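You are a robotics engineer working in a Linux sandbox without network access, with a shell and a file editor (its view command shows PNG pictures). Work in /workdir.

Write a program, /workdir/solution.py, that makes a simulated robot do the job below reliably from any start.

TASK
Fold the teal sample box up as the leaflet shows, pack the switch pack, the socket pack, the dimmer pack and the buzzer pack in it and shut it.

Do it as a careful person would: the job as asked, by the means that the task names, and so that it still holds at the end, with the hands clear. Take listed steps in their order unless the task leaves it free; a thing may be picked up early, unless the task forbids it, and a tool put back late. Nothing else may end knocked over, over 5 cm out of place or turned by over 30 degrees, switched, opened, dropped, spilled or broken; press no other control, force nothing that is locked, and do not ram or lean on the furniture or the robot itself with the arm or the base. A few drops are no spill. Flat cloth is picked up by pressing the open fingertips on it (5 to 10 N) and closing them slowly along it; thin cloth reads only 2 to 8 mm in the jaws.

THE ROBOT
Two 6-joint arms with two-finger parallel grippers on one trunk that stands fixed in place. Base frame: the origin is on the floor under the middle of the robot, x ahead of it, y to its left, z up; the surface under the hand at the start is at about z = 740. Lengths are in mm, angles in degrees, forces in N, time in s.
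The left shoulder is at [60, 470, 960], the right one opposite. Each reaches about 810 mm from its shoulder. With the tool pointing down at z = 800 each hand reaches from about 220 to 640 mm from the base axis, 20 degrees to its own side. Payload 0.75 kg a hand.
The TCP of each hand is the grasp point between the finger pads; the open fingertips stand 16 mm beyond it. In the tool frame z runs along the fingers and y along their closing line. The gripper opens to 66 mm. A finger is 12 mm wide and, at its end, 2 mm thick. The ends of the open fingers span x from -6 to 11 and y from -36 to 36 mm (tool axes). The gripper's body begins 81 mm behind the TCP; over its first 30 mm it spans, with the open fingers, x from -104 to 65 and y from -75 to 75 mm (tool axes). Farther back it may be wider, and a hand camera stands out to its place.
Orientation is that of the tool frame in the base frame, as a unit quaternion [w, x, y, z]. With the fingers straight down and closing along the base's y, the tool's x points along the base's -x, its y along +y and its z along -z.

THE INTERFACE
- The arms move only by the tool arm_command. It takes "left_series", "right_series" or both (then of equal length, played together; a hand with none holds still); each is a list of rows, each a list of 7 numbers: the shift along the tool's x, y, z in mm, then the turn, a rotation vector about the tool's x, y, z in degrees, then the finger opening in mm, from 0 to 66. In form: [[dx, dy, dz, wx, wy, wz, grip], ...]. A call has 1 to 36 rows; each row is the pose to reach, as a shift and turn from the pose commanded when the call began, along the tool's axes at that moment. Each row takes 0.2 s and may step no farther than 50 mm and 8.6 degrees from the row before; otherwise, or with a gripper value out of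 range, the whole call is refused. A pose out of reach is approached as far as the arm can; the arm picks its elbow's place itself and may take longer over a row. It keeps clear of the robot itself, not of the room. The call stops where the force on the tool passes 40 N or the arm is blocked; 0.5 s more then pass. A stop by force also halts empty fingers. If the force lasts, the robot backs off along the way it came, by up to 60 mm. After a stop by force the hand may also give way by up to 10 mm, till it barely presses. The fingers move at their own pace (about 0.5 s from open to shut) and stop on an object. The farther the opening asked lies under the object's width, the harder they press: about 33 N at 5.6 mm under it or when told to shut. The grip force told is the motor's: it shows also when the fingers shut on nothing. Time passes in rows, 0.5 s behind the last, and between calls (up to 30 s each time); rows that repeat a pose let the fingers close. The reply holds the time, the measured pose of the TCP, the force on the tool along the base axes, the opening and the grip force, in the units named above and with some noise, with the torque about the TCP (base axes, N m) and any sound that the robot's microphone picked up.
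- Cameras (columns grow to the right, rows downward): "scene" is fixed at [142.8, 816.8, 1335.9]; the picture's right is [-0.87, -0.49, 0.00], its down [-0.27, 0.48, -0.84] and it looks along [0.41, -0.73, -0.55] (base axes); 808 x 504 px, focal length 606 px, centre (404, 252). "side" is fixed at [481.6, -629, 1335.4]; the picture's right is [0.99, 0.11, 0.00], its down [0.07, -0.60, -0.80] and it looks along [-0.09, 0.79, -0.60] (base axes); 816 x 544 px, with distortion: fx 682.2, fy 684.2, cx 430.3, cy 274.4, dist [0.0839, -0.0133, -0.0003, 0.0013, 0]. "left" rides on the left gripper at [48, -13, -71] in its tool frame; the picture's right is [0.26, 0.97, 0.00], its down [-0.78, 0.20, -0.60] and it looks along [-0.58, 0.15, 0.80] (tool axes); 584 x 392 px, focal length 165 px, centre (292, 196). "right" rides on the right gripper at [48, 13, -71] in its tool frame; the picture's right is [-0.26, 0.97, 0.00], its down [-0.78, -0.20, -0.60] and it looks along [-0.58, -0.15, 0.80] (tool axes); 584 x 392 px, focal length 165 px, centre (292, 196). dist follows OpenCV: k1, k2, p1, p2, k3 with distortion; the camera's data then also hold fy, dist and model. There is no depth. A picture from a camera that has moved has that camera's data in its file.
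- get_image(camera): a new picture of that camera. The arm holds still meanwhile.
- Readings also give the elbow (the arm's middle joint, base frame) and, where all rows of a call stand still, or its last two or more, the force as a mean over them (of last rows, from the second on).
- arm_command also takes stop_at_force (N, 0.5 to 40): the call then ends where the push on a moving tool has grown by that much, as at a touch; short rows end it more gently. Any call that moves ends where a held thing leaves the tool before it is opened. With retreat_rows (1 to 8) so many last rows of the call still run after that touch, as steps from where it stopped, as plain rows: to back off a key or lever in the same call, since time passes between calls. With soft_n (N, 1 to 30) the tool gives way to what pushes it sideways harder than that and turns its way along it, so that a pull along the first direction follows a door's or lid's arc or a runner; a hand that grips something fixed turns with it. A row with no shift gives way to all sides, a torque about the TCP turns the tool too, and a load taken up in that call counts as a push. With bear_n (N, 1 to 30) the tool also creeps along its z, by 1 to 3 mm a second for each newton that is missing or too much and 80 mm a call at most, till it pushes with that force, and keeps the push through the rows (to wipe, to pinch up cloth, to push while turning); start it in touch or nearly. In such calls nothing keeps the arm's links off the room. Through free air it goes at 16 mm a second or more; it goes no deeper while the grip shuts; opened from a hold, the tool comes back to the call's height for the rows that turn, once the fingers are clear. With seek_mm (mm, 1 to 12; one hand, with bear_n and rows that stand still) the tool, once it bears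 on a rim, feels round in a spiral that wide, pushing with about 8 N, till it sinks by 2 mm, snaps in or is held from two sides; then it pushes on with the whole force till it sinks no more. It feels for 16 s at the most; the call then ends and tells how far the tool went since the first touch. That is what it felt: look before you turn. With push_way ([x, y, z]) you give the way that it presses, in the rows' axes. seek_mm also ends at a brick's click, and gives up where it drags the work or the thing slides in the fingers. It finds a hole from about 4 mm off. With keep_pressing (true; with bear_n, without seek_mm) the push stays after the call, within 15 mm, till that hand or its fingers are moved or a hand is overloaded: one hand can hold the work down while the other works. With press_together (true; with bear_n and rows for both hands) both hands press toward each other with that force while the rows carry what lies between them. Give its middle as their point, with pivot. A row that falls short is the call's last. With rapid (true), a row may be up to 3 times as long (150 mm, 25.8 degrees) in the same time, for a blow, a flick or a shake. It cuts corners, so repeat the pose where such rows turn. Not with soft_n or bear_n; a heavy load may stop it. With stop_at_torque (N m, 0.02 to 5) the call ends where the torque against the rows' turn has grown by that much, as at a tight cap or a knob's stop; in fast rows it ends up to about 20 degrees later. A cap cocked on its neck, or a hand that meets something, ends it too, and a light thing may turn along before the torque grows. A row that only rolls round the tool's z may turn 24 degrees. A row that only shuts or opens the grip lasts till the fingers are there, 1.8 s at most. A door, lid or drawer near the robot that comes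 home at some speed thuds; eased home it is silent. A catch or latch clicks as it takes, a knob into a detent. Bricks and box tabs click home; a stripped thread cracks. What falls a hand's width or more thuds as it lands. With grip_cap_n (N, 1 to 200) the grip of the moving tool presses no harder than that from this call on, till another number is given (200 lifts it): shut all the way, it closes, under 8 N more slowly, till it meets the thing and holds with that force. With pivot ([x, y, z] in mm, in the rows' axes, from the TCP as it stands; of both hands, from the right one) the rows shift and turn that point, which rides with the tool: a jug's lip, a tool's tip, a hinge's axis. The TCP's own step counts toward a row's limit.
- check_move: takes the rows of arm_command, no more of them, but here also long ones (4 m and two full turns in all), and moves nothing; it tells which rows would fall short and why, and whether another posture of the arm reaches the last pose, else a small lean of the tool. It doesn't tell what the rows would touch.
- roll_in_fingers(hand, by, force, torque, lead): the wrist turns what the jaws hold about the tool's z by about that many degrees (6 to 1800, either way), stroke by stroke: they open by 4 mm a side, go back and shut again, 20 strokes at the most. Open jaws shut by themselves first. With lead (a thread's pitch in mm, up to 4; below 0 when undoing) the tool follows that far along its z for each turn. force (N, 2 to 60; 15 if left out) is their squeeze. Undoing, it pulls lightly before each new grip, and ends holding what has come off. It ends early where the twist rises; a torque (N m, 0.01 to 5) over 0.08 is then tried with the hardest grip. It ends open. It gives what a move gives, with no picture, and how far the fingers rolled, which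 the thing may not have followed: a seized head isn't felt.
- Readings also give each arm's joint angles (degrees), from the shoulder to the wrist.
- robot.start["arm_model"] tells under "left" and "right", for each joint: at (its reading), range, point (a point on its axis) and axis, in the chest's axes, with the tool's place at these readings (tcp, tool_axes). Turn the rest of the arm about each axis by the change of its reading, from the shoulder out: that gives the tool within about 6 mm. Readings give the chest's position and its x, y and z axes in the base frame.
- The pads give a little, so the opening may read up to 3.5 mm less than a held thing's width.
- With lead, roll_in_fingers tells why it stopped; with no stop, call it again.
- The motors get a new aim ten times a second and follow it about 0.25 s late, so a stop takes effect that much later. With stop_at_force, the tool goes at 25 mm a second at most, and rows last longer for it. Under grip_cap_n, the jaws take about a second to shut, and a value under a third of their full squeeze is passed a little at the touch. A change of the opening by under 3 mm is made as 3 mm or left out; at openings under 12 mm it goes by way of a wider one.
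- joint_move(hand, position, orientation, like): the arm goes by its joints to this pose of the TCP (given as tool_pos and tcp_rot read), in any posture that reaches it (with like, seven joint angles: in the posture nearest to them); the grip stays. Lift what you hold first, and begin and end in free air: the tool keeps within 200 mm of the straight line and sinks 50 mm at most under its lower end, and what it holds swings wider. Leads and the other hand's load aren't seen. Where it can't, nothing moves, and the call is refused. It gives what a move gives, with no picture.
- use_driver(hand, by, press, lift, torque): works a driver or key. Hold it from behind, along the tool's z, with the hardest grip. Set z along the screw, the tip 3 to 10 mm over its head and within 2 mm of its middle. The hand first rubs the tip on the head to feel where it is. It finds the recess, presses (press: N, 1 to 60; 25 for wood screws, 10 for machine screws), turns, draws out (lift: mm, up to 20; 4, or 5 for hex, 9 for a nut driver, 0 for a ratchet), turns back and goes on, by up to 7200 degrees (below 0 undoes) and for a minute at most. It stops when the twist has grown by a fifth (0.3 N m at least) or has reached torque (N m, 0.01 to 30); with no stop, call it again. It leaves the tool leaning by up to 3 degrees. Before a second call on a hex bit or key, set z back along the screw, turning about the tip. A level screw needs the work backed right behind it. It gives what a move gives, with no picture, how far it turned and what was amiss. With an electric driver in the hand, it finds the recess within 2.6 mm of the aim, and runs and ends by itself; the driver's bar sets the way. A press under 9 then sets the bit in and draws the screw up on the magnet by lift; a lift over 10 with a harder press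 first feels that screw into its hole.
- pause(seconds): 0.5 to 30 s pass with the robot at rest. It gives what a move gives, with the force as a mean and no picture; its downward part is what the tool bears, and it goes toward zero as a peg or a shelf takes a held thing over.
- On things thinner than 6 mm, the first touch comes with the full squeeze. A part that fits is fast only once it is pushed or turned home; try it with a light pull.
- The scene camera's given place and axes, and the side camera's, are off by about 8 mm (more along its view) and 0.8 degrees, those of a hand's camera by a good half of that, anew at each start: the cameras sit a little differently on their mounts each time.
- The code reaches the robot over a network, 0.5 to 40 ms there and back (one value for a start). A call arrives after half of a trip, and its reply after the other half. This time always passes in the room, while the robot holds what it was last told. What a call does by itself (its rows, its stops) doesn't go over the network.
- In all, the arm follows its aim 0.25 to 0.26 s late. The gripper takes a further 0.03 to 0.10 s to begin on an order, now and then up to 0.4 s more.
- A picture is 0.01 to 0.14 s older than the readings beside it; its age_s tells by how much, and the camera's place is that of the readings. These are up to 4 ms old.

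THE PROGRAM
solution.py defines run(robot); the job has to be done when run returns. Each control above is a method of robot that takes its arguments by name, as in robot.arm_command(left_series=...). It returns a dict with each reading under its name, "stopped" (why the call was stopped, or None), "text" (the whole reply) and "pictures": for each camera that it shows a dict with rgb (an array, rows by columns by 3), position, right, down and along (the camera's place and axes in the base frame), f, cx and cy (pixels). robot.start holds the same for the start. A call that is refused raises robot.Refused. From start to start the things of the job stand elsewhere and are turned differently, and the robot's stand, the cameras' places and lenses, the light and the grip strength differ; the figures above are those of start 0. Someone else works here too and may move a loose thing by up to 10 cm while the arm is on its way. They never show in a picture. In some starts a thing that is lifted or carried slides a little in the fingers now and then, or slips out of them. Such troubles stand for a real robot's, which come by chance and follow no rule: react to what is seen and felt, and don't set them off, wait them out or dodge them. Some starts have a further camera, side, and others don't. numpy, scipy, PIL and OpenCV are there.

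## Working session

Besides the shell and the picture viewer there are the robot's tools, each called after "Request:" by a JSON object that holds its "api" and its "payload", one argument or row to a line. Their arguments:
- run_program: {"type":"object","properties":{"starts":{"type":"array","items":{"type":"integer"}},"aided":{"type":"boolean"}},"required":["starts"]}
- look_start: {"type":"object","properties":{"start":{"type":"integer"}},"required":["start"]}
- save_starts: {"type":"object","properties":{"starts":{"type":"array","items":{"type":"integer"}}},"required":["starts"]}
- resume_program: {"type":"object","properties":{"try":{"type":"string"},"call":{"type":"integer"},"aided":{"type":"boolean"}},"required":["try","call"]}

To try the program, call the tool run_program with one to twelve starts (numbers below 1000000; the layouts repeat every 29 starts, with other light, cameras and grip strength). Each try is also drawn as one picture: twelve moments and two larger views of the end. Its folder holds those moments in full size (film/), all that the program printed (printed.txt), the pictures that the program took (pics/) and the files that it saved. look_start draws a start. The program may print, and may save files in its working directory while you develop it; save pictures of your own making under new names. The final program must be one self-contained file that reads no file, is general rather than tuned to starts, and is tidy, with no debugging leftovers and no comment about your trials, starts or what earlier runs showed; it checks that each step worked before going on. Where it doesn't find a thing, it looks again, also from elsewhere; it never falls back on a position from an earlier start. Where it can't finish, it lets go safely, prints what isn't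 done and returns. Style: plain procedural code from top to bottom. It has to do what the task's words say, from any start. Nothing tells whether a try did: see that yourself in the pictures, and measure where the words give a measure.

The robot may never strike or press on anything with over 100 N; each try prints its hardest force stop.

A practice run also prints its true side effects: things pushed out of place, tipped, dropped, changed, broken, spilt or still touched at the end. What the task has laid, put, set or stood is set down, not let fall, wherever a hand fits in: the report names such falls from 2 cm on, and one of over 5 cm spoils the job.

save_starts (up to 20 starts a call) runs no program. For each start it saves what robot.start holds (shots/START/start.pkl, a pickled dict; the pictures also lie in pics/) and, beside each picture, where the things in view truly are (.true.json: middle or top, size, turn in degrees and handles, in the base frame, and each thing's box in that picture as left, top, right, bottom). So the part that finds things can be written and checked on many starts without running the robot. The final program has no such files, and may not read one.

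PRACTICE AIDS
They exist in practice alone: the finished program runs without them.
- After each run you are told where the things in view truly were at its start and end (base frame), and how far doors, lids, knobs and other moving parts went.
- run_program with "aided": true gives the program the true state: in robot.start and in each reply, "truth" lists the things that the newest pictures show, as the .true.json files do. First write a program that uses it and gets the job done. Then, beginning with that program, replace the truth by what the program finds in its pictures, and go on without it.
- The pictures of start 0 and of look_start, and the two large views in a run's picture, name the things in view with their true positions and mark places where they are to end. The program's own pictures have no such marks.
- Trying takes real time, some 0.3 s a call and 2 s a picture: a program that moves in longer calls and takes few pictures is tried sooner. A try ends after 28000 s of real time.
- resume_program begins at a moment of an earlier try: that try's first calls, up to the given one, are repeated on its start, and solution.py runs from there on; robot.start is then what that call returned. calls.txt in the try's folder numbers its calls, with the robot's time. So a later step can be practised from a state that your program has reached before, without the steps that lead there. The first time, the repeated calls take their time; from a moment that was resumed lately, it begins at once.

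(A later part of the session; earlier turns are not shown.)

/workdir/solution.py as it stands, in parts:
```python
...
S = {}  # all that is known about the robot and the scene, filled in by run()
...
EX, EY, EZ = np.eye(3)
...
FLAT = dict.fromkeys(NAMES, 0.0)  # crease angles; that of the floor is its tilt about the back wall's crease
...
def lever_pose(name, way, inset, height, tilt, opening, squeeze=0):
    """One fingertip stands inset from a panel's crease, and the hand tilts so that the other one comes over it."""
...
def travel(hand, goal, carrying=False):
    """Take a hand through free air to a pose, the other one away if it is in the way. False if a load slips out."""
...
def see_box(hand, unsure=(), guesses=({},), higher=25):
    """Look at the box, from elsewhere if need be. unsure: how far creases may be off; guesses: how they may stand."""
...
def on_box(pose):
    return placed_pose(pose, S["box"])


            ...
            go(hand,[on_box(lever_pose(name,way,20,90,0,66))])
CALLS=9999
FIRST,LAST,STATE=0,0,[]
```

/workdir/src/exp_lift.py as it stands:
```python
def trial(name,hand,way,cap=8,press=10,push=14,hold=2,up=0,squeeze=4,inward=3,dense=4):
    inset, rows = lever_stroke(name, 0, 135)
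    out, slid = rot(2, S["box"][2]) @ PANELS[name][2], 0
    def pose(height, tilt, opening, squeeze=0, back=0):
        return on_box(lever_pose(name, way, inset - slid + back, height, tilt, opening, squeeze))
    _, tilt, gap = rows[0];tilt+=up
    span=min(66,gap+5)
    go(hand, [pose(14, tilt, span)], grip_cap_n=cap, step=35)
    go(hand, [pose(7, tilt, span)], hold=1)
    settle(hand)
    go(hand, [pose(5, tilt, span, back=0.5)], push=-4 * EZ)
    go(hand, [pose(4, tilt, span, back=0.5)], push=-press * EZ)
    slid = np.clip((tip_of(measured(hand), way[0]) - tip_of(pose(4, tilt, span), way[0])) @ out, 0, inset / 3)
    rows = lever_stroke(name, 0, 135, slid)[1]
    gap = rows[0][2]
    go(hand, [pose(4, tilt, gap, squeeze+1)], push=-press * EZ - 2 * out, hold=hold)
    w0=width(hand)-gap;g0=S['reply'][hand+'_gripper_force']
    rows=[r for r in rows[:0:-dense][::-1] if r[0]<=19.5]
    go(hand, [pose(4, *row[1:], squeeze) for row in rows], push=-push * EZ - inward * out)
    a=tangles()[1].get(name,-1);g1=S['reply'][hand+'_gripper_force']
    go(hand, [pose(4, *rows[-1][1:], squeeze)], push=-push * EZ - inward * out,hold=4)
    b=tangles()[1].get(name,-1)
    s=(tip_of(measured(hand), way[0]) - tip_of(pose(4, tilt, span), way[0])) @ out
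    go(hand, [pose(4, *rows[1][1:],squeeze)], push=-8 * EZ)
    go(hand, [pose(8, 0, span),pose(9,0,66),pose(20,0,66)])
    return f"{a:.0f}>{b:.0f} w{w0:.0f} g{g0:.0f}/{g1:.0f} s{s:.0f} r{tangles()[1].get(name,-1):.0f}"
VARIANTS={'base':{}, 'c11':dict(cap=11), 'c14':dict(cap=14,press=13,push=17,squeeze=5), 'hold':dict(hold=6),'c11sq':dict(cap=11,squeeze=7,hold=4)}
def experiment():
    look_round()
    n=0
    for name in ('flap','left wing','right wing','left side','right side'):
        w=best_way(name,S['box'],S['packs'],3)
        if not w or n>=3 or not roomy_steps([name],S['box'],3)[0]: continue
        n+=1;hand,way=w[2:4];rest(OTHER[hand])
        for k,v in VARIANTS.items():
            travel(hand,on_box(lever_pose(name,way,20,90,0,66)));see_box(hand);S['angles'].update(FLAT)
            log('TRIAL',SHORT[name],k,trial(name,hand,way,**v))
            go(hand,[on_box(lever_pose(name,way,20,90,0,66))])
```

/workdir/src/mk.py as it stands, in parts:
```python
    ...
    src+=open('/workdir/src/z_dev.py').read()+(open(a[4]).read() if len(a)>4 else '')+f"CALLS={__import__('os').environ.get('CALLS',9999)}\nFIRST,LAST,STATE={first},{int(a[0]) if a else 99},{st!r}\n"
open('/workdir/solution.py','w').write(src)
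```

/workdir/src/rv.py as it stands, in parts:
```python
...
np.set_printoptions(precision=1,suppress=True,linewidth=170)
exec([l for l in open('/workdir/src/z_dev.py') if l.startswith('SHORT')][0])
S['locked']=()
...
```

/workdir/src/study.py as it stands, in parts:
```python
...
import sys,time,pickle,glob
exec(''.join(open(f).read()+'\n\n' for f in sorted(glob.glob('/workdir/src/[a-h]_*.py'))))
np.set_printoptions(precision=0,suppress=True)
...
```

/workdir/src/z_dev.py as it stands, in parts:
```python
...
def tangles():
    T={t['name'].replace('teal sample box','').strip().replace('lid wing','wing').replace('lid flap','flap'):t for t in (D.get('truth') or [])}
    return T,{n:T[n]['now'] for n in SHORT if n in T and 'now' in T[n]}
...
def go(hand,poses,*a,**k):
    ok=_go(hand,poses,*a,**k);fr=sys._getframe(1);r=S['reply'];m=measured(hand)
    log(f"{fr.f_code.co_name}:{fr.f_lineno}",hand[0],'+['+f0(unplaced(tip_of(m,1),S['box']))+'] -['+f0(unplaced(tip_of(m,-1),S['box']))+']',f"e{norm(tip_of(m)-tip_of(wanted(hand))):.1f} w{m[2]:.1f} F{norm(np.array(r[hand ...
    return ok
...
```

```bash
cd /workdir; awk '$1>=508 && $1<=598' runs/066_start71/log.txt | grep -v "free_path\|plan_for\|crept\|settle" | cut -c1-120; ls runs/066_start71 runs/066_start71/pics | head -30
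```

```text
508 t839  track left d[-1.4 0.3 -0.5] at 467.1 -37.0 30.4 n125 s0.80 
508 t839  track left None
509 t842 lever:1940 l +[-59 198 13] -[-125 198 11] e1.5 w66.1 F5 |  
510 t842 lever:1946 l +[-58 197 6] -[-124 197 3] e1.4 w66.1 F13 |  
513 t844 lever:1948 l +[-58 200 3] -[-124 200 0] e3.6 w66.1 F6 |  
514 t845 lever:1949 l +[-58 200 2] -[-124 199 -0] e3.1 w66.1 F18 |  
515 t847 lever:1953 l +[-59 200 2] -[-120 200 -0] e3.4 w60.6 F18 |  
516 t850 lever:1959 l +[-59 200 3] -[-96 200 35] e3.6 w49.6 F23 |  
517 t852 lever:1967 l +[-59 200 3] -[-110 199 27] e2.8 w56.5 F18 |  
518 t855 lever:1967 l +[-59 197 92] -[-125 197 92] e1.8 w65.5 F8 |  
519 t855  track left d[0.2 0.9 0.1] at 467.3 -36.0 30.4 n126 s0.80 LW=-2/0~3.1
519 t855  track left None
520 t859 travel:1455 l +[22 109 150] -[-43 99 150] e0.7 w65.5 F22 |  
521 t859  track left d[-0.2 -0.6 -0.0] at 467.1 -36.6 30.4 n128 s0.90 LW=-0/-1~3.0
521 t859  track left None
522 t864 travel:1455 l +[2 85 93] -[-11 28 123] e2.7 w65.5 F19 |  
523 t864  track left d[-1.9 -2.4 -0.3] at 465.2 -39.0 30.1 n56 s0.59 LW=15/-1~10.0
523 t864  track left None
523 t864  track left d[-2.6 -4.9 -0.4] at 464.5 -41.6 30.0 n49 s0.53 LW=15/-1~10.0
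523 t864  track left None
524 t869 travel:1455 l +[-59 195 91] -[-125 194 90] e2.6 w65.5 F15 |  
525 t869  track left d[1.4 2.2 0.2] at 466.6 -36.8 30.3 n126 s0.81 LW=9/0
525 t869  track left None
526 t871 lever:1940 l +[-57 195 23] -[-122 196 23] e3.4 w65.5 F6 |  
527 t872 lever:1946 l +[-58 197 6] -[-123 197 6] e1.0 w65.5 F5 |  
529 t873 lever:1948 l +[-58 199 2] -[-124 200 3] e3.6 w65.5 F17 |  
530 t874 lever:1949 l +[-58 200 2] -[-124 200 3] e3.2 w65.5 F19 |  
531 t875 lever:1953 l +[-58 200 2] -[-119 200 2] e3.5 w61.5 F22 |  
532 t879 lever:1959 l +[-57 199 3] -[-93 200 33] e4.3 w47.0 F24 |  
533 t881 lever:1967 l +[-57 199 3] -[-108 199 27] e2.8 w55.4 F19 |  
534 t883 lever:1967 l +[-59 198 88] -[-125 198 88] e2.2 w66.1 F7 |  
535 t883  track left d[0.8 0.5 0.1] at 467.4 -36.3 30.4 n123 s0.80 LW=0/0~3.1
535 t883  track left None
536 t887 travel:1455 l +[22 110 149] -[-44 100 149] e1.4 w66.1 F23 |  
537 t887  track left d[-0.5 -0.8 -0.0] at 466.9 -37.1 30.4 n129 s0.90 LW=32/-1~3.1
537 t887  track left None
538 t892 travel:1455 l +[2 86 90] -[-11 28 119] e5.9 w66.1 F19 |  
539 t892  track left d[-1.9 -2.2 -0.3] at 465.0 -39.3 30.0 n46 s0.53 LW=21/-1~8.3
539 t892  track left None
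539 t892  track left d[-2.0 -2.6 -0.4] at 464.8 -39.7 30.0 n44 s0.51 LW=21/-1~8.3
539 t892  track left None
540 t898 travel:1455 l +[-57 196 91] -[-123 196 91] e1.1 w66.1 F17 |  
541 t898  track left d[0.9 2.6 0.2] at 466.0 -36.7 30.2 n125 s0.80 LW=12/0
541 t898  track left None
542 t900 lever:1940 l +[-59 196 24] -[-125 196 24] e1.3 w66.1 F6 |  
543 t901 lever:1946 l +[-59 197 8] -[-125 197 8] e1.1 w66.1 F5 |  
545 t902 lever:1948 l +[-58 200 2] -[-124 200 2] e4.1 w65.8 F8 |  
546 t903 lever:1949 l +[-58 200 2] -[-124 200 1] e3.7 w65.8 F18 |  
547 t904 lever:1953 l +[-58 200 2] -[-119 200 1] e3.7 w61.5 F19 |  
548 t908 lever:1959 l +[-57 200 3] -[-90 200 31] e6.1 w42.9 F23 |  
549 t910 lever:1967 l +[-58 200 3] -[-106 199 25] e3.8 w53.4 F19 |  
550 t913 lever:1967 l +[-59 197 89] -[-125 197 89] e1.2 w65.8 F8 |  
551 t913  track left d[1.4 0.5 0.2] at 467.4 -36.1 30.4 n125 s0.81 LW=2/0~3.1
551 t913  track left None
552 t916 travel:1455 l +[20 111 150] -[-45 101 150] e2.1 w65.8 F23 |  
553 t916  track left d[-0.3 -0.8 -0.0] at 467.1 -36.9 30.4 n131 s0.90 LW=31/-1~3.1
553 t916  track left None
554 t921 travel:1455 l +[3 85 92] -[-10 27 122] e3.1 w65.8 F19 |  
555 t921  track left d[-1.9 -1.8 -0.3] at 465.2 -38.6 30.1 n53 s0.56 LW=24/-1~7.7
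555 t921  track left None
555 t921  track left d[-1.9 -1.9 -0.3] at 465.2 -38.8 30.1 n51 s0.54 LW=24/-1~7.7
555 t921  track left None
556 t927 travel:1455 l +[-55 197 90] -[-121 197 89] e0.8 w65.8 F17 |  
557 t927  track left d[1.0 1.8 0.1] at 466.2 -36.8 30.2 n126 s0.81 LW=14/0
557 t927  track left None
558 t928 lever:1940 l +[-60 196 26] -[-125 196 26] e2.4 w65.8 F6 |  
559 t929 lever:1946 l +[-59 198 6] -[-125 198 6] e1.2 w65.8 F6 |  
563 t932 lever:1948 l +[-58 196 4] -[-124 197 3] e1.6 w65.8 F7 |  
564 t933 lever:1949 l +[-58 197 2] -[-123 197 2] e2.1 w65.5 F12 |  
565 t934 lever:1953 l +[-58 197 2] -[-119 197 2] e1.9 w61.5 F15 |  
566 t938 lever:1959 l +[-57 197 3] -[-91 197 31] e4.1 w43.5 F22 |  
567 t939 lever:1967 l +[-58 197 3] -[-106 196 25] e2.4 w53.1 F17 |  
568 t942 lever:1967 l +[-59 194 91] -[-125 194 91] e3.5 w65.2 F8 |  
569 t942  track left d[0.8 0.3 0.2] at 467.1 -36.6 30.4 n126 s0.81 LW=2/0~3.2
569 t942  track left None
570 t946 travel:1455 l +[21 111 151] -[-43 101 151] e2.3 w65.2 F18 |  
571 t946  track left d[0.1 -0.2 -0.0] at 467.1 -36.8 30.4 n130 s0.90 LW=32/-1~3.1
571 t946  track left None
572 t951 travel:1455 l +[1 85 92] -[-12 28 121] e4.2 w65.2 F19 |  
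573 t951  track left d[-1.9 -2.2 -0.3] at 465.2 -39.0 30.0 n48 s0.55 LW=25/-1~7.4
573 t951  track left None
573 t951  track left None
573 t951  track left None
574 t957 travel:1455 l +[-55 196 91] -[-120 196 90] e1.5 w65.2 F15 |  
575 t957  track left d[0.5 1.9 0.1] at 465.7 -37.1 30.1 n124 s0.80 LW=16/0
575 t957  track left None
576 t959 lever:1940 l +[-58 197 28] -[-123 196 29] e3.1 w65.2 F5 |  
577 t960 lever:1946 l +[-58 195 8] -[-123 195 8] e2.0 w65.2 F13 |  
579 t961 lever:1948 l +[-59 201 2] -[-124 201 2] e5.0 w65.2 F14 |  
580 t962 lever:1949 l +[-59 201 2] -[-124 201 2] e4.4 w65.0 F22 |  
581 t963 lever:1953 l +[-59 201 2] -[-119 201 2] e4.3 w60.6 F22 |  
582 t967 lever:1959 l +[-58 201 3] -[-90 201 30] e5.5 w41.2 F25 |  
583 t969 lever:1967 l +[-58 201 3] -[-109 200 21] e3.7 w53.9 F22 |  
584 t971 lever:1967 l +[-60 197 87] -[-126 197 87] e3.4 w65.8 F9 |  
585 t971  track left d[1.7 0.7 0.3] at 467.4 -36.4 30.4 n128 s0.83 LW=-0/0~3.0
585 t971  track left None
586 t973 lever:1940 l +[-60 199 17] -[-126 199 15] e3.9 w65.8 F6 |  
587 t974 lever:1946 l +[-59 197 9] -[-125 197 6] e1.5 w65.8 F13 |  
591 t977 lever:1948 l +[-58 199 2] -[-124 199 -0] e3.4 w65.8 F9 |  
592 t978 lever:1949 l +[-58 199 2] -[-124 199 -0] e2.6 w65.8 F17 |  
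593 t979 lever:1953 l +[-58 199 2] -[-120 199 -0] e2.8 w61.8 F18 |  
594 t983 lever:1959 l +[-57 199 3] -[-95 199 35] e3.7 w49.3 F26 | LW=14 
595 t985 lever:1967 l +[-58 199 3] -[-108 198 25] e2.6 w54.8 F20 |  
596 t988 lever:1967 l +[-59 197 88] -[-125 197 88] e2.0 w66.1 F9 |  
597 t988  track left d[-0.1 0.1 0.0] at 467.3 -36.3 30.4 n125 s0.81 LW=13/14~1.6
597 t988  track left None
598 t990 lever:1940 l +[-58 197 23] -[-125 197 23] e0.7 w66.1 F5 |  
runs/066_start71:
calls.txt
film
film.png
log.txt
obs.pkl
pics
printed.txt
solution.py
state_1.pkl
state_10.pkl
state_11.pkl
state_12.pkl
state_13.pkl
state_2.pkl
state_3.pkl
state_4.pkl
state_5.pkl
state_6.pkl
state_7.pkl
state_8.pkl
state_9.pkl
state_lift_front1.pkl
state_press_lid1.pkl
state_press_lid2.pkl
state_roll_over1.pkl
state_seat_tabs1.pkl
state_squeeze_shut1.pkl
state_swing_lid1.pkl
```

```bash
cd /workdir/src; python3 - <<'EOF'
s=open('exp_lift.py').read()
s=s.replace("if r[0]<=19.5]","if r[0]<=9.5]").replace("rows[:0:-dense][::-1]","rows[dense-1::dense]").replace("""    go(hand, [pose(4, *rows[-1][1:], squeeze)], push=-push * EZ - inward * out,hold=4)
    b=tangles()[1].get(name,-1)
""","")
s=s.replace("""    go(hand, [pose(4, *rows[1][1:],squeeze)], push=-8 * EZ)
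""","""    go(hand, [pose(4, tilt,gap,squeeze)], push=-8 * EZ)
""").replace("""f"{a:.0f}>{b:.0f} w{w0:.0f} g{g0:.0f}/{g1:.0f} s{s:.0f} r{tangles()[1].get(name,-1):.0f}\"""","""f"{a:.0f} w{w0:.0f} g{g0:.0f}/{g1:.0f} r{tangles()[1].get(name,-1):.0f}\"""")
s=s.replace("[pose(8, 0, span),pose(9,0,66),pose(20,0,66)]","[pose(8, 0, span),pose(9,0,66)]")
a=s.index('VARIANTS');b=s.index('def experiment')
s=s[:a]+"VARIANTS={'base':{}, 'c12':dict(cap=12,squeeze=5), 'hold':dict(hold=7),'dn':dict(up=-.8),'up':dict(up=.8),'slow':dict(dense=2),'p14':dict(press=14)}\n"+s[b:]
s=s.replace("n>=3","n>=2").replace("""        for k,v in VARIANTS.items():
            travel(hand,on_box(lever_pose(name,way,20,90,0,66)));see_box(hand);S['angles'].update(FLAT)
""","""        for k,v in list(VARIANTS.items())*2:
            travel(hand,on_box(lever_pose(name,way,20,90,0,66)));see_box(hand);S['angles'].update(FLAT)
""")
open('exp_lift.py','w').write(s)
import glob
src=''.join(open(f).read().rstrip()+'\n\n\n' for f in sorted(glob.glob('/workdir/src/[a-h]_*.py')))
src+=open('/workdir/src/z_dev.py').read()+open('/workdir/src/exp_lift.py').read()+"CALLS=9999\nFIRST,LAST,STATE=0,0,[]\n"
open('/workdir/solution.py','w').write(src)
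EOF
sed -n '/^def scan_crease/,/^def box_evidence/p' d_see.py; sed -n 14,32p exp_lift.py
```

```text
def scan_crease(view, spot, angles, name, doubt):
    """The angle of one crease at which most of its panel's edges are found, if not by far then near the one given."""
    def support(angle):
        trial = {**angles, name: angle}
        panels, flat, away, along = box_edges(view, spot, trial)
        own, turn = CARRIED[NAMES.index(name), panels], rot(2, spot[2])
        _, _, offset, found = find_edges(view, placed(bent(folded(trial), panels[own], flat[own]), spot),
                                         away[own] @ turn.T, along[own] @ turn.T, 4)
        surprise = min(((angle - angles[name]) / doubt) ** 2, 7 if angles[name] or doubt > 3 else 25)
        return (found / (1 + (offset / 2) ** 2)).sum() - 0.2 * own.sum() - surprise
    least = -40 if name.endswith("ear") else 0
    return max(np.r_[angles[name] + np.arange(-15, 16, 2.5), least:121:4].clip(least, 150), key=support)


def box_evidence(view, angles, spot):
    rows = lever_stroke(name, 0, 135, slid)[1]
    gap = rows[0][2]
    go(hand, [pose(4, tilt, gap, squeeze+1)], push=-press * EZ - 2 * out, hold=hold)
    w0=width(hand)-gap;g0=S['reply'][hand+'_gripper_force']
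    rows=[r for r in rows[dense-1::dense] if r[0]<=9.5]
    go(hand, [pose(4, *row[1:], squeeze) for row in rows], push=-push * EZ - inward * out)
    a=tangles()[1].get(name,-1);g1=S['reply'][hand+'_gripper_force']
    s=(tip_of(measured(hand), way[0]) - tip_of(pose(4, tilt, span), way[0])) @ out
    go(hand, [pose(4, tilt,gap,squeeze)], push=-8 * EZ)
    go(hand, [pose(8, 0, span),pose(9,0,66)])
    return f"{a:.0f} w{w0:.0f} g{g0:.0f}/{g1:.0f} r{tangles()[1].get(name,-1):.0f}"
VARIANTS={'base':{}, 'c12':dict(cap=12,squeeze=5), 'hold':dict(hold=7),'dn':dict(up=-.8),'up':dict(up=.8),'slow':dict(dense=2),'p14':dict(press=14)}
def experiment():
    look_round()
    n=0
    for name in ('flap','left wing','right wing','left side','right side'):
        w=best_way(name,S['box'],S['packs'],3)
        if not w or n>=2 or not roomy_steps([name],S['box'],3)[0]: continue
        n+=1;hand,way=w[2:4];rest(OTHER[hand])
```

Request:
{"api": "run_program", "payload": {
  "starts": [73,59,1030,1033],
  "aided": true
}}

```text
start 73: the program ran to its end; ended at 424 s after 380 calls; force stops 0; side effects: none; picture: runs/070_start73/film.png
truly, at the start (base frame, mm): teal sample box middle [428.0, 32.0, 741.0], turned 34.0 degrees; switch pack middle [422.0, -307.0, 755.0], turned 155.0 degrees; teal sample box inside top [427.0, 34.0, 743.0], turned 34.0 degrees; socket pack middle [342.0, -206.0, 755.0], turned -25.0 degrees; dimmer pack middle [493.0, -193.0, 755.0], turned -6.0 degrees; buzzer pack middle [269.0, -98.0, 755.0], turned -138.0 degrees; teal sample box back wall middle [376.0, 111.0, 741.0], turned to -0.0 degrees (shut 90.0, open 0.0); teal sample box left back ear middle [286.0, 50.0, 741.0], turned to 0.0 degrees (shut 90.0, open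 0.0); teal sample box left side middle [337.0, -28.0, 741.0], turned to -0.0 degrees (shut 90.0, open 0.0); teal sample box lid middle [327.0, 185.0, 741.0], turned to -0.0 degrees (shut 90.0, open 0.0); teal sample box left lid wing middle [243.0, 133.0, 741.0], turned to 0.0 degrees (shut 90.0, open 0.0); teal sample box right back ear middle [467.0, 171.0, 741.0], turned to 0.0 degrees (shut 90.0, open 0.0); teal sample box right side middle [519.0, 93.0, 741.0], turned to -0.0 degrees (shut 90.0, open 0.0); teal sample box right lid wing middle [407.0, 242.0, 741.0], turned to 0.0 degrees (shut 90.0, open 0.0); teal sample box front wall middle [480.0, -46.0, 741.0], turned to -0.0 degrees (shut 90.0, open 0.0); teal sample box left front ear middle [390.0, -107.0, 741.0], turned to -0.0 degrees (shut 90.0, open 0.0)
truly, at the end (base frame, mm): teal sample box middle [415.0, 48.0, 742.0], turned 40.0 degrees; switch pack middle [422.0, -307.0, 755.0], turned 155.0 degrees; teal sample box inside top [414.0, 50.0, 743.0], turned 40.0 degrees; socket pack middle [342.0, -206.0, 755.0], turned -25.0 degrees; dimmer pack middle [493.0, -193.0, 755.0], turned -6.0 degrees; buzzer pack middle [269.0, -98.0, 755.0], turned -138.0 degrees; teal sample box lid flap middle [245.0, 255.0, 742.0], turned to 1.3 degrees (shut 90.0, open 0.0); teal sample box right lid wing middle [372.0, 255.0, 742.0], turned to 1.2 degrees (shut 90.0, open 0.0); teal sample box lid middle [298.0, 190.0, 741.0], turned to 0.0 degrees (shut 90.0, open 0.0); teal sample box right back ear middle [439.0, 190.0, 742.0], turned to 0.0 degrees (shut 90.0, open 0.0); teal sample box back wall middle [355.0, 121.0, 742.0], turned to -0.0 degrees (shut 90.0, open 0.0); teal sample box left lid wing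 middle [221.0, 129.0, 742.0], turned to 0.1 degrees (shut 90.0, open 0.0); teal sample box left front ear middle [391.0, -94.0, 742.0], turned to 0.0 degrees (shut 90.0, open 0.0); teal sample box left back ear middle [271.0, 51.0, 742.0], turned to 0.0 degrees (shut 90.0, open 0.0); teal sample box right side middle [499.0, 118.0, 742.0], turned to 0.0 degrees (shut 90.0, open 0.0); teal sample box left side middle [331.0, -21.0, 742.0], turned to 0.0 degrees (shut 90.0, open 0.0)
truly, parts that move: teal sample box back wall turns from 90 (shut) to 0 (open) degrees: -0 at the start, -0.1 to -0 on the way, -0 at the end; teal sample box left back ear turns from 90 (shut) to 0 (open) degrees: 0 at the start, 0 to 0 on the way, 0 at the end; teal sample box left side turns from 90 (shut) to 0 (open) degrees: -0 at the start, -0 to -0 on the way, 0 at the end; teal sample box lid turns from 90 (shut) to 0 (open) degrees: -0 at the start, -0 to 0.1 on the way, 0 at the end; teal sample box left lid wing turns from 90 (shut) to 0 (open) degrees: 0 at the start, 0 to 0.1 on the way, 0.1 at the end; teal sample box right back ear turns from 90 (shut) to 0 (open) degrees: 0 at the start, 0 to 0 on the way, 0 at the end; teal sample box right side turns from 90 (shut) to 0 (open) degrees: -0 at the start, -0 to -0 on the way, 0 at the end; teal sample box right lid wing turns from 90 (shut) to 0 (open) degrees: 0 at the start, 0 to 10.1 on the way, 1.2 at the end
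cpu 34 LS=0 RS=0 LF=0 LB=0 RB=0 BW=-0 LID=0 LW=0 RW=1 FL=1

start 59: the program ran to its end; ended at 431 s after 394 calls; force stops 0; side effects: none; picture: runs/070_start59/film.png
truly, at the start (base frame, mm): teal sample box middle [368.0, 171.0, 741.0], turned -19.0 degrees; switch pack middle [454.0, -152.0, 755.0], turned -85.0 degrees; teal sample box inside top [368.0, 172.0, 743.0], turned -19.0 degrees; socket pack middle [346.0, -218.0, 755.0], turned -96.0 degrees; dimmer pack middle [400.0, -311.0, 755.0], turned -65.0 degrees; buzzer pack middle [342.0, -131.0, 755.0], turned -145.0 degrees; teal sample box front wall middle [337.0, 82.0, 741.0], turned to -0.0 degrees (shut 90.0, open 0.0); teal sample box wall top middle [327.0, 55.0, 741.0], turned to -0.0 degrees (shut 90.0, open 0.0); teal sample box inner wall middle [318.0, 28.0, 741.0], turned to -0.0 degrees (shut 90.0, open 0.0); teal sample box right front ear middle [439.0, 45.0, 741.0], turned to -0.0 degrees (shut 90.0, open 0.0); teal sample box left front ear middle [233.0, 117.0, 741.0], turned to -0.0 degrees (shut 90.0, open 0.0); teal sample box right side middle [471.0, 134.0, 741.0], turned to -0.0 degrees (shut 90.0, open 0.0); teal sample box left side middle [265.0, 207.0, 741.0], turned to -0.0 degrees (shut 90.0, open 0.0); teal sample box back wall middle [399.0, 260.0, 741.0], turned to -0.0 degrees (shut 90.0, open 0.0); teal sample box right back ear middle [501.0, 223.0, 741.0], turned to 0.0 degrees (shut 90.0, open 0.0); teal sample box left back ear middle [296.0, 295.0, 741.0], turned to 0.0 degrees (shut 90.0, open 0.0)
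truly, at the end (base frame, mm): teal sample box middle [358.0, 164.0, 742.0], turned -16.0 degrees; switch pack middle [454.0, -152.0, 755.0], turned -85.0 degrees; teal sample box inside top [359.0, 166.0, 743.0], turned -16.0 degrees; socket pack middle [346.0, -218.0, 755.0], turned -96.0 degrees; dimmer pack middle [400.0, -311.0, 755.0], turned -65.0 degrees; buzzer pack middle [342.0, -131.0, 755.0], turned -145.0 degrees; teal sample box left lid wing middle [313.0, 370.0, 742.0], turned to 1.5 degrees (shut 90.0, open 0.0); teal sample box left back ear middle [278.0, 283.0, 742.0], turned to 0.0 degrees (shut 90.0, open 0.0); teal sample box lid middle [407.0, 340.0, 741.0], turned to 0.0 degrees (shut 90.0, open 0.0); teal sample box back wall middle [383.0, 255.0, 742.0], turned to -0.0 degrees (shut 90.0, open 0.0); teal sample box lid flap middle [430.0, 422.0, 742.0], turned to 1.3 degrees (shut 90.0, open 0.0); teal sample box left side middle [253.0, 193.0, 742.0], turned to 0.0 degrees (shut 90.0, open 0.0); teal sample box right lid wing middle [503.0, 317.0, 742.0], turned to 0.1 degrees (shut 90.0, open 0.0); teal sample box right back ear middle [488.0, 225.0, 742.0], turned to 0.0 degrees (shut 90.0, open 0.0); teal sample box left front ear middle [228.0, 102.0, 742.0], turned to 0.0 degrees (shut 90.0, open 0.0); teal sample box right side middle [463.0, 135.0, 742.0], turned to 0.0 degrees (shut 90.0, open 0.0)
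truly, parts that move: teal sample box front wall turns from 90 (shut) to 0 (open) degrees: -0 at the start, -0 to -0 on the way, 0 at the end; teal sample box wall top turns from 90 (shut) to 0 (open) degrees: -0 at the start, -0 to -0 on the way, -0 at the end; teal sample box inner wall turns from 90 (shut) to 0 (open) degrees: -0 at the start, -0 to -0 on the way, -0 at the end; teal sample box right front ear turns from 90 (shut) to 0 (open) degrees: -0 at the start, -0 to -0 on the way, -0 at the end; teal sample box left front ear turns from 90 (shut) to 0 (open) degrees: -0 at the start, -0 to -0 on the way, 0 at the end; teal sample box right side turns from 90 (shut) to 0 (open) degrees: -0 at the start, -0 to -0 on the way, 0 at the end; teal sample box left side turns from 90 (shut) to 0 (open) degrees: -0 at the start, -0 to -0 on the way, 0 at the end; teal sample box back wall turns from 90 (shut) to 0 (open) degrees: -0 at the start, -0.1 to -0 on the way, -0 at the end
cpu 29 LS=0 RS=0 LF=0 LB=0 RB=0 BW=-0 LID=0 LW=2 RW=0 FL=1

start 1030: the program ran to its end; ended at 435 s after 384 calls; force stops 0; side effects: none; picture: runs/070_start1030/film.png
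truly, at the start (base frame, mm): teal sample box middle [428.0, 32.0, 741.0], turned 34.0 degrees; switch pack middle [422.0, -308.0, 755.0], turned 155.0 degrees; teal sample box inside top [427.0, 33.0, 743.0], turned 34.0 degrees; socket pack middle [342.0, -206.0, 755.0], turned -26.0 degrees; dimmer pack middle [493.0, -193.0, 755.0], turned -6.0 degrees; buzzer pack middle [269.0, -98.0, 755.0], turned -138.0 degrees; teal sample box back wall middle [376.0, 111.0, 741.0], turned to -0.0 degrees (shut 90.0, open 0.0); teal sample box left back ear middle [286.0, 50.0, 741.0], turned to 0.0 degrees (shut 90.0, open 0.0); teal sample box lid middle [327.0, 185.0, 741.0], turned to -0.0 degrees (shut 90.0, open 0.0); teal sample box left lid wing middle [243.0, 133.0, 741.0], turned to 0.0 degrees (shut 90.0, open 0.0); teal sample box left side middle [337.0, -28.0, 741.0], turned to -0.0 degrees (shut 90.0, open 0.0); teal sample box right back ear middle [467.0, 170.0, 741.0], turned to 0.0 degrees (shut 90.0, open 0.0); teal sample box right lid wing middle [407.0, 241.0, 741.0], turned to 0.0 degrees (shut 90.0, open 0.0); teal sample box right side middle [519.0, 92.0, 741.0], turned to -0.0 degrees (shut 90.0, open 0.0); teal sample box lid flap middle [280.0, 255.0, 741.0], turned to 0.0 degrees (shut 90.0, open 0.0); teal sample box front wall middle [480.0, -47.0, 741.0], turned to -0.0 degrees (shut 90.0, open 0.0)
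truly, at the end (base frame, mm): teal sample box middle [417.0, 50.0, 742.0], turned 40.0 degrees; switch pack middle [422.0, -308.0, 755.0], turned 155.0 degrees; teal sample box inside top [416.0, 51.0, 743.0], turned 40.0 degrees; socket pack middle [342.0, -206.0, 755.0], turned -26.0 degrees; dimmer pack middle [493.0, -193.0, 755.0], turned -6.0 degrees; buzzer pack middle [269.0, -98.0, 755.0], turned -138.0 degrees; teal sample box lid flap middle [244.0, 254.0, 742.0], turned to 1.3 degrees (shut 90.0, open 0.0); teal sample box right lid wing middle [371.0, 256.0, 742.0], turned to 0.0 degrees (shut 90.0, open 0.0); teal sample box lid middle [298.0, 190.0, 741.0], turned to 0.0 degrees (shut 90.0, open 0.0); teal sample box right back ear middle [439.0, 192.0, 742.0], turned to -0.0 degrees (shut 90.0, open 0.0); teal sample box back wall middle [356.0, 122.0, 742.0], turned to -0.0 degrees (shut 90.0, open 0.0); teal sample box left lid wing middle [221.0, 128.0, 742.0], turned to 0.1 degrees (shut 90.0, open 0.0); teal sample box left front ear middle [395.0, -93.0, 742.0], turned to 0.0 degrees (shut 90.0, open 0.0); teal sample box left back ear middle [273.0, 51.0, 742.0], turned to 0.0 degrees (shut 90.0, open 0.0); teal sample box right side middle [500.0, 121.0, 742.0], turned to 0.0 degrees (shut 90.0, open 0.0); teal sample box left side middle [334.0, -21.0, 742.0], turned to 0.0 degrees (shut 90.0, open 0.0)
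truly, parts that move: teal sample box back wall turns from 90 (shut) to 0 (open) degrees: -0 at the start, -0.1 to -0 on the way, -0 at the end; teal sample box left back ear turns from 90 (shut) to 0 (open) degrees: 0 at the start, 0 to 0 on the way, 0 at the end; teal sample box lid turns from 90 (shut) to 0 (open) degrees: -0 at the start, -0 to 0.1 on the way, 0 at the end; teal sample box left lid wing turns from 90 (shut) to 0 (open) degrees: 0 at the start, 0 to 0.1 on the way, 0.1 at the end; teal sample box left side turns from 90 (shut) to 0 (open) degrees: -0 at the start, -0 to -0 on the way, 0 at the end; teal sample box right back ear turns from 90 (shut) to 0 (open) degrees: 0 at the start, 0 to 0 on the way, -0 at the end; teal sample box right lid wing turns from 90 (shut) to 0 (open) degrees: 0 at the start, -0.1 to 9.1 on the way, 0 at the end; teal sample box right side turns from 90 (shut) to 0 (open) degrees: -0 at the start, -0 to -0 on the way, 0 at the end
cpu 35 LS=0 RS=0 LF=0 LB=0 RB=-0 BW=-0 LID=0 LW=0 RW=0 FL=1

start 1033: the program ran to its end; ended at 425 s after 389 calls; force stops 0; side effects: none; picture: runs/070_start1033/film.png
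truly, at the start (base frame, mm): teal sample box middle [389.0, 192.0, 741.0], turned 12.0 degrees; switch pack middle [500.0, -41.0, 755.0], turned 169.0 degrees; teal sample box inside top [389.0, 194.0, 743.0], turned 12.0 degrees; socket pack middle [369.0, -46.0, 755.0], turned 7.0 degrees; dimmer pack middle [474.0, -172.0, 755.0], turned 122.0 degrees; buzzer pack middle [587.0, -76.0, 755.0], turned -10.0 degrees; teal sample box left side middle [282.0, 170.0, 741.0], turned to 0.0 degrees (shut 90.0, open 0.0); teal sample box left front ear middle [302.0, 77.0, 741.0], turned to -0.0 degrees (shut 90.0, open 0.0); teal sample box front wall middle [408.0, 100.0, 741.0], turned to -0.0 degrees (shut 90.0, open 0.0); teal sample box wall top middle [414.0, 72.0, 741.0], turned to -0.0 degrees (shut 90.0, open 0.0); teal sample box left back ear middle [263.0, 262.0, 741.0], turned to 0.0 degrees (shut 90.0, open 0.0); teal sample box inner wall middle [420.0, 45.0, 741.0], turned to -0.0 degrees (shut 90.0, open 0.0); teal sample box back wall middle [370.0, 284.0, 741.0], turned to -0.0 degrees (shut 90.0, open 0.0); teal sample box right side middle [496.0, 214.0, 741.0], turned to -0.0 degrees (shut 90.0, open 0.0); teal sample box right front ear middle [515.0, 121.0, 741.0], turned to -0.0 degrees (shut 90.0, open 0.0); teal sample box left lid wing middle [255.0, 354.0, 741.0], turned to 0.0 degrees (shut 90.0, open 0.0)
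truly, at the end (base frame, mm): teal sample box middle [374.0, 185.0, 742.0], turned 16.0 degrees; switch pack middle [500.0, -41.0, 755.0], turned 169.0 degrees; teal sample box inside top [373.0, 186.0, 743.0], turned 16.0 degrees; socket pack middle [369.0, -46.0, 755.0], turned 7.0 degrees; dimmer pack middle [474.0, -172.0, 755.0], turned 122.0 degrees; buzzer pack middle [587.0, -76.0, 755.0], turned -10.0 degrees; teal sample box lid middle [325.0, 361.0, 741.0], turned to 0.0 degrees (shut 90.0, open 0.0); teal sample box left lid wing middle [229.0, 338.0, 742.0], turned to 0.2 degrees (shut 90.0, open 0.0); teal sample box back wall middle [349.0, 275.0, 742.0], turned to -0.0 degrees (shut 90.0, open 0.0); teal sample box lid flap middle [302.0, 443.0, 742.0], turned to 1.2 degrees (shut 90.0, open 0.0); teal sample box left back ear middle [244.0, 246.0, 742.0], turned to -0.0 degrees (shut 90.0, open 0.0); teal sample box right lid wing middle [419.0, 390.0, 742.0], turned to 1.3 degrees (shut 90.0, open 0.0); teal sample box right back ear middle [454.0, 304.0, 742.0], turned to 0.0 degrees (shut 90.0, open 0.0); teal sample box left side middle [269.0, 155.0, 742.0], turned to 0.0 degrees (shut 90.0, open 0.0); teal sample box right side middle [479.0, 214.0, 742.0], turned to 0.0 degrees (shut 90.0, open 0.0); teal sample box front wall middle [399.0, 94.0, 742.0], turned to 0.0 degrees (shut 90.0, open 0.0)
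truly, parts that move: teal sample box left side turns from 90 (shut) to 0 (open) degrees: 0 at the start, 0 to 0 on the way, 0 at the end; teal sample box left front ear turns from 90 (shut) to 0 (open) degrees: -0 at the start, -0 to -0 on the way, -0 at the end; teal sample box front wall turns from 90 (shut) to 0 (open) degrees: -0 at the start, -0 to -0 on the way, 0 at the end; teal sample box wall top turns from 90 (shut) to 0 (open) degrees: -0 at the start, -0 to -0 on the way, -0 at the end; teal sample box left back ear turns from 90 (shut) to 0 (open) degrees: 0 at the start, 0 to 0 on the way, -0 at the end; teal sample box inner wall turns from 90 (shut) to 0 (open) degrees: -0 at the start, -0 to -0 on the way, -0 at the end; teal sample box back wall turns from 90 (shut) to 0 (open) degrees: -0 at the start, -0.1 to -0 on the way, -0 at the end; teal sample box right side turns from 90 (shut) to 0 (open) degrees: -0 at the start, -0 to -0 on the way, 0 at the end
cpu 31 LS=0 RS=0 LB=-0 RB=0 FW=0 BW=-0 LID=0 LW=0 RW=1 FL=1
```

```bash
cd /workdir; for d in runs/070*; do echo $d; grep TRIAL $d/log.txt | cut -d' ' -f4- | paste - - - - - - - | sed 's/\t[A-Z][A-Z] / | /g'; done
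```

```text
runs/070_start1030
FL base 6 w-1 g6/9 r1 | c12 6 w-1 g9/5 r1 | hold 8 w-2 g8/7 r1 | dn 8 w-2 g7/5 r1 | up 7 w-0 g8/7 r1 | slow 9 w-2 g8/7 r1 | p14 7 w-0 g8/7 r1
FL base 7 w-0 g7/7 r1 | c12 7 w-1 g10/10 r1 | hold 7 w-2 g7/5 r1 | dn 8 w-2 g7/5 r1 | up 6 w-0 g8/8 r1 | slow 9 w-1 g8/7 r1 | p14 7 w-0 g5/9 r1
RW base 7 w1 g9/8 r0 | c12 7 w1 g10/10 r1 | hold 7 w2 g5/9 r1 | dn 8 w1 g9/8 r1 | up 6 w1 g9/8 r1 | slow 9 w0 g9/7 r1 | p14 7 w1 g9/8 r1
RW base 7 w1 g8/8 r1 | c12 7 w-1 g9/10 r0 | hold 7 w1 g8/8 r0 | dn 0 w2 g6/0 r-0 | up 5 w0 g5/5 r0 | slow 9 w0 g8/8 r0 | p14 6 w1 g9/8 r0
runs/070_start1033
FL base 6 w1 g10/8 r0 | c12 7 w1 g10/9 r0 | hold 7 w1 g6/5 r1 | dn 7 w-1 g6/2 r0 | up 5 w1 g9/8 r0 | slow 8 w1 g10/8 r1 | p14 8 w1 g7/6 r1
FL base 8 w0 g8/8 r1 | c12 8 w1 g10/10 r1 | hold 8 w1 g8/8 r1 | dn 8 w-4 g5/3 r1 | up 6 w0 g9/9 r1 | slow 10 w1 g7/6 r1 | p14 7 w1 g6/6 r1
RW base 6 w2 g9/8 r1 | c12 8 w2 g10/10 r1 | hold 8 w2 g6/5 r1 | dn 8 w-1 g7/9 r1 | up 6 w2 g9/8 r1 | slow 10 w2 g5/8 r1 | p14 8 w3 g7/6 r1
RW base 8 w3 g7/6 r1 | c12 8 w3 g10/10 r1 | hold 8 w3 g8/7 r1 | dn 8 w-1 g6/9 r1 | up 6 w3 g8/8 r1 | slow 10 w1 g5/9 r2 | p14 7 w3 g7/6 r1
runs/070_start59
FL base 6 w3 g8/6 r1 | c12 8 w2 g10/10 r1 | hold 8 w1 g9/8 r1 | dn 8 w0 g7/6 r1 | up 7 w2 g6/6 r1 | slow 10 w2 g9/8 r1 | p14 8 w2 g5/9 r1
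FL base 7 w1 g9/8 r1 | c12 8 w2 g9/10 r1 | hold 8 w2 g9/8 r1 | dn 8 w-0 g9/8 r1 | up 7 w3 g7/6 r1 | slow 10 w1 g8/7 r1 | p14 8 w2 g8/8 r1
LW base 6 w-3 g4/4 r0 | c12 7 w-2 g10/9 r1 | hold 7 w-2 g7/6 r1 | dn 1 w4 g5/0 r-0 | up 1 w-3 g5/0 r-0 | slow 8 w-3 g6/4 r1 | p14 7 w-2 g5/4 r1
LW base 7 w-1 g6/7 r1 | c12 7 w-3 g10/6 r1 | hold 8 w-3 g9/4 r1 | dn 8 w-3 g5/4 r1 | up 7 w-0 g5/9 r2 | slow 10 w-3 g6/5 r2 | p14 8 w-1 g8/8 r2
runs/070_start73
FL base 6 w-1 g5/4 r1 | c12 6 w-2 g9/4 r1 | hold 7 w-1 g7/7 r1 | dn 8 w-1 g9/6 r1 | up 6 w-0 g6/5 r1 | slow 9 w-2 g7/6 r1 | p14 7 w0 g7/6 r1
FL base 7 w-1 g8/6 r1 | c12 7 w-1 g9/7 r1 | hold 7 w-1 g5/5 r1 | dn 1 w5 g6/2 r-0 | up 5 w-0 g5/9 r1 | slow 8 w-2 g8/6 r1 | p14 7 w-1 g8/6 r1
RW base 6 w1 g9/9 r0 | c12 7 w1 g10/10 r0 | hold 6 w2 g6/5 r1 | dn 8 w1 g5/8 r0 | up 6 w3 g8/6 r1 | slow 10 w1 g8/7 r1 | p14 8 w2 g5/10 r1
RW base 7 w1 g9/8 r1 | c12 8 w-0 g10/10 r1 | hold 8 w1 g9/8 r1 | dn 8 w0 g5/10 r1 | up 6 w1 g9/9 r1 | slow 10 w2 g10/8 r1 | p14 7 w1 g9/8 r1
```

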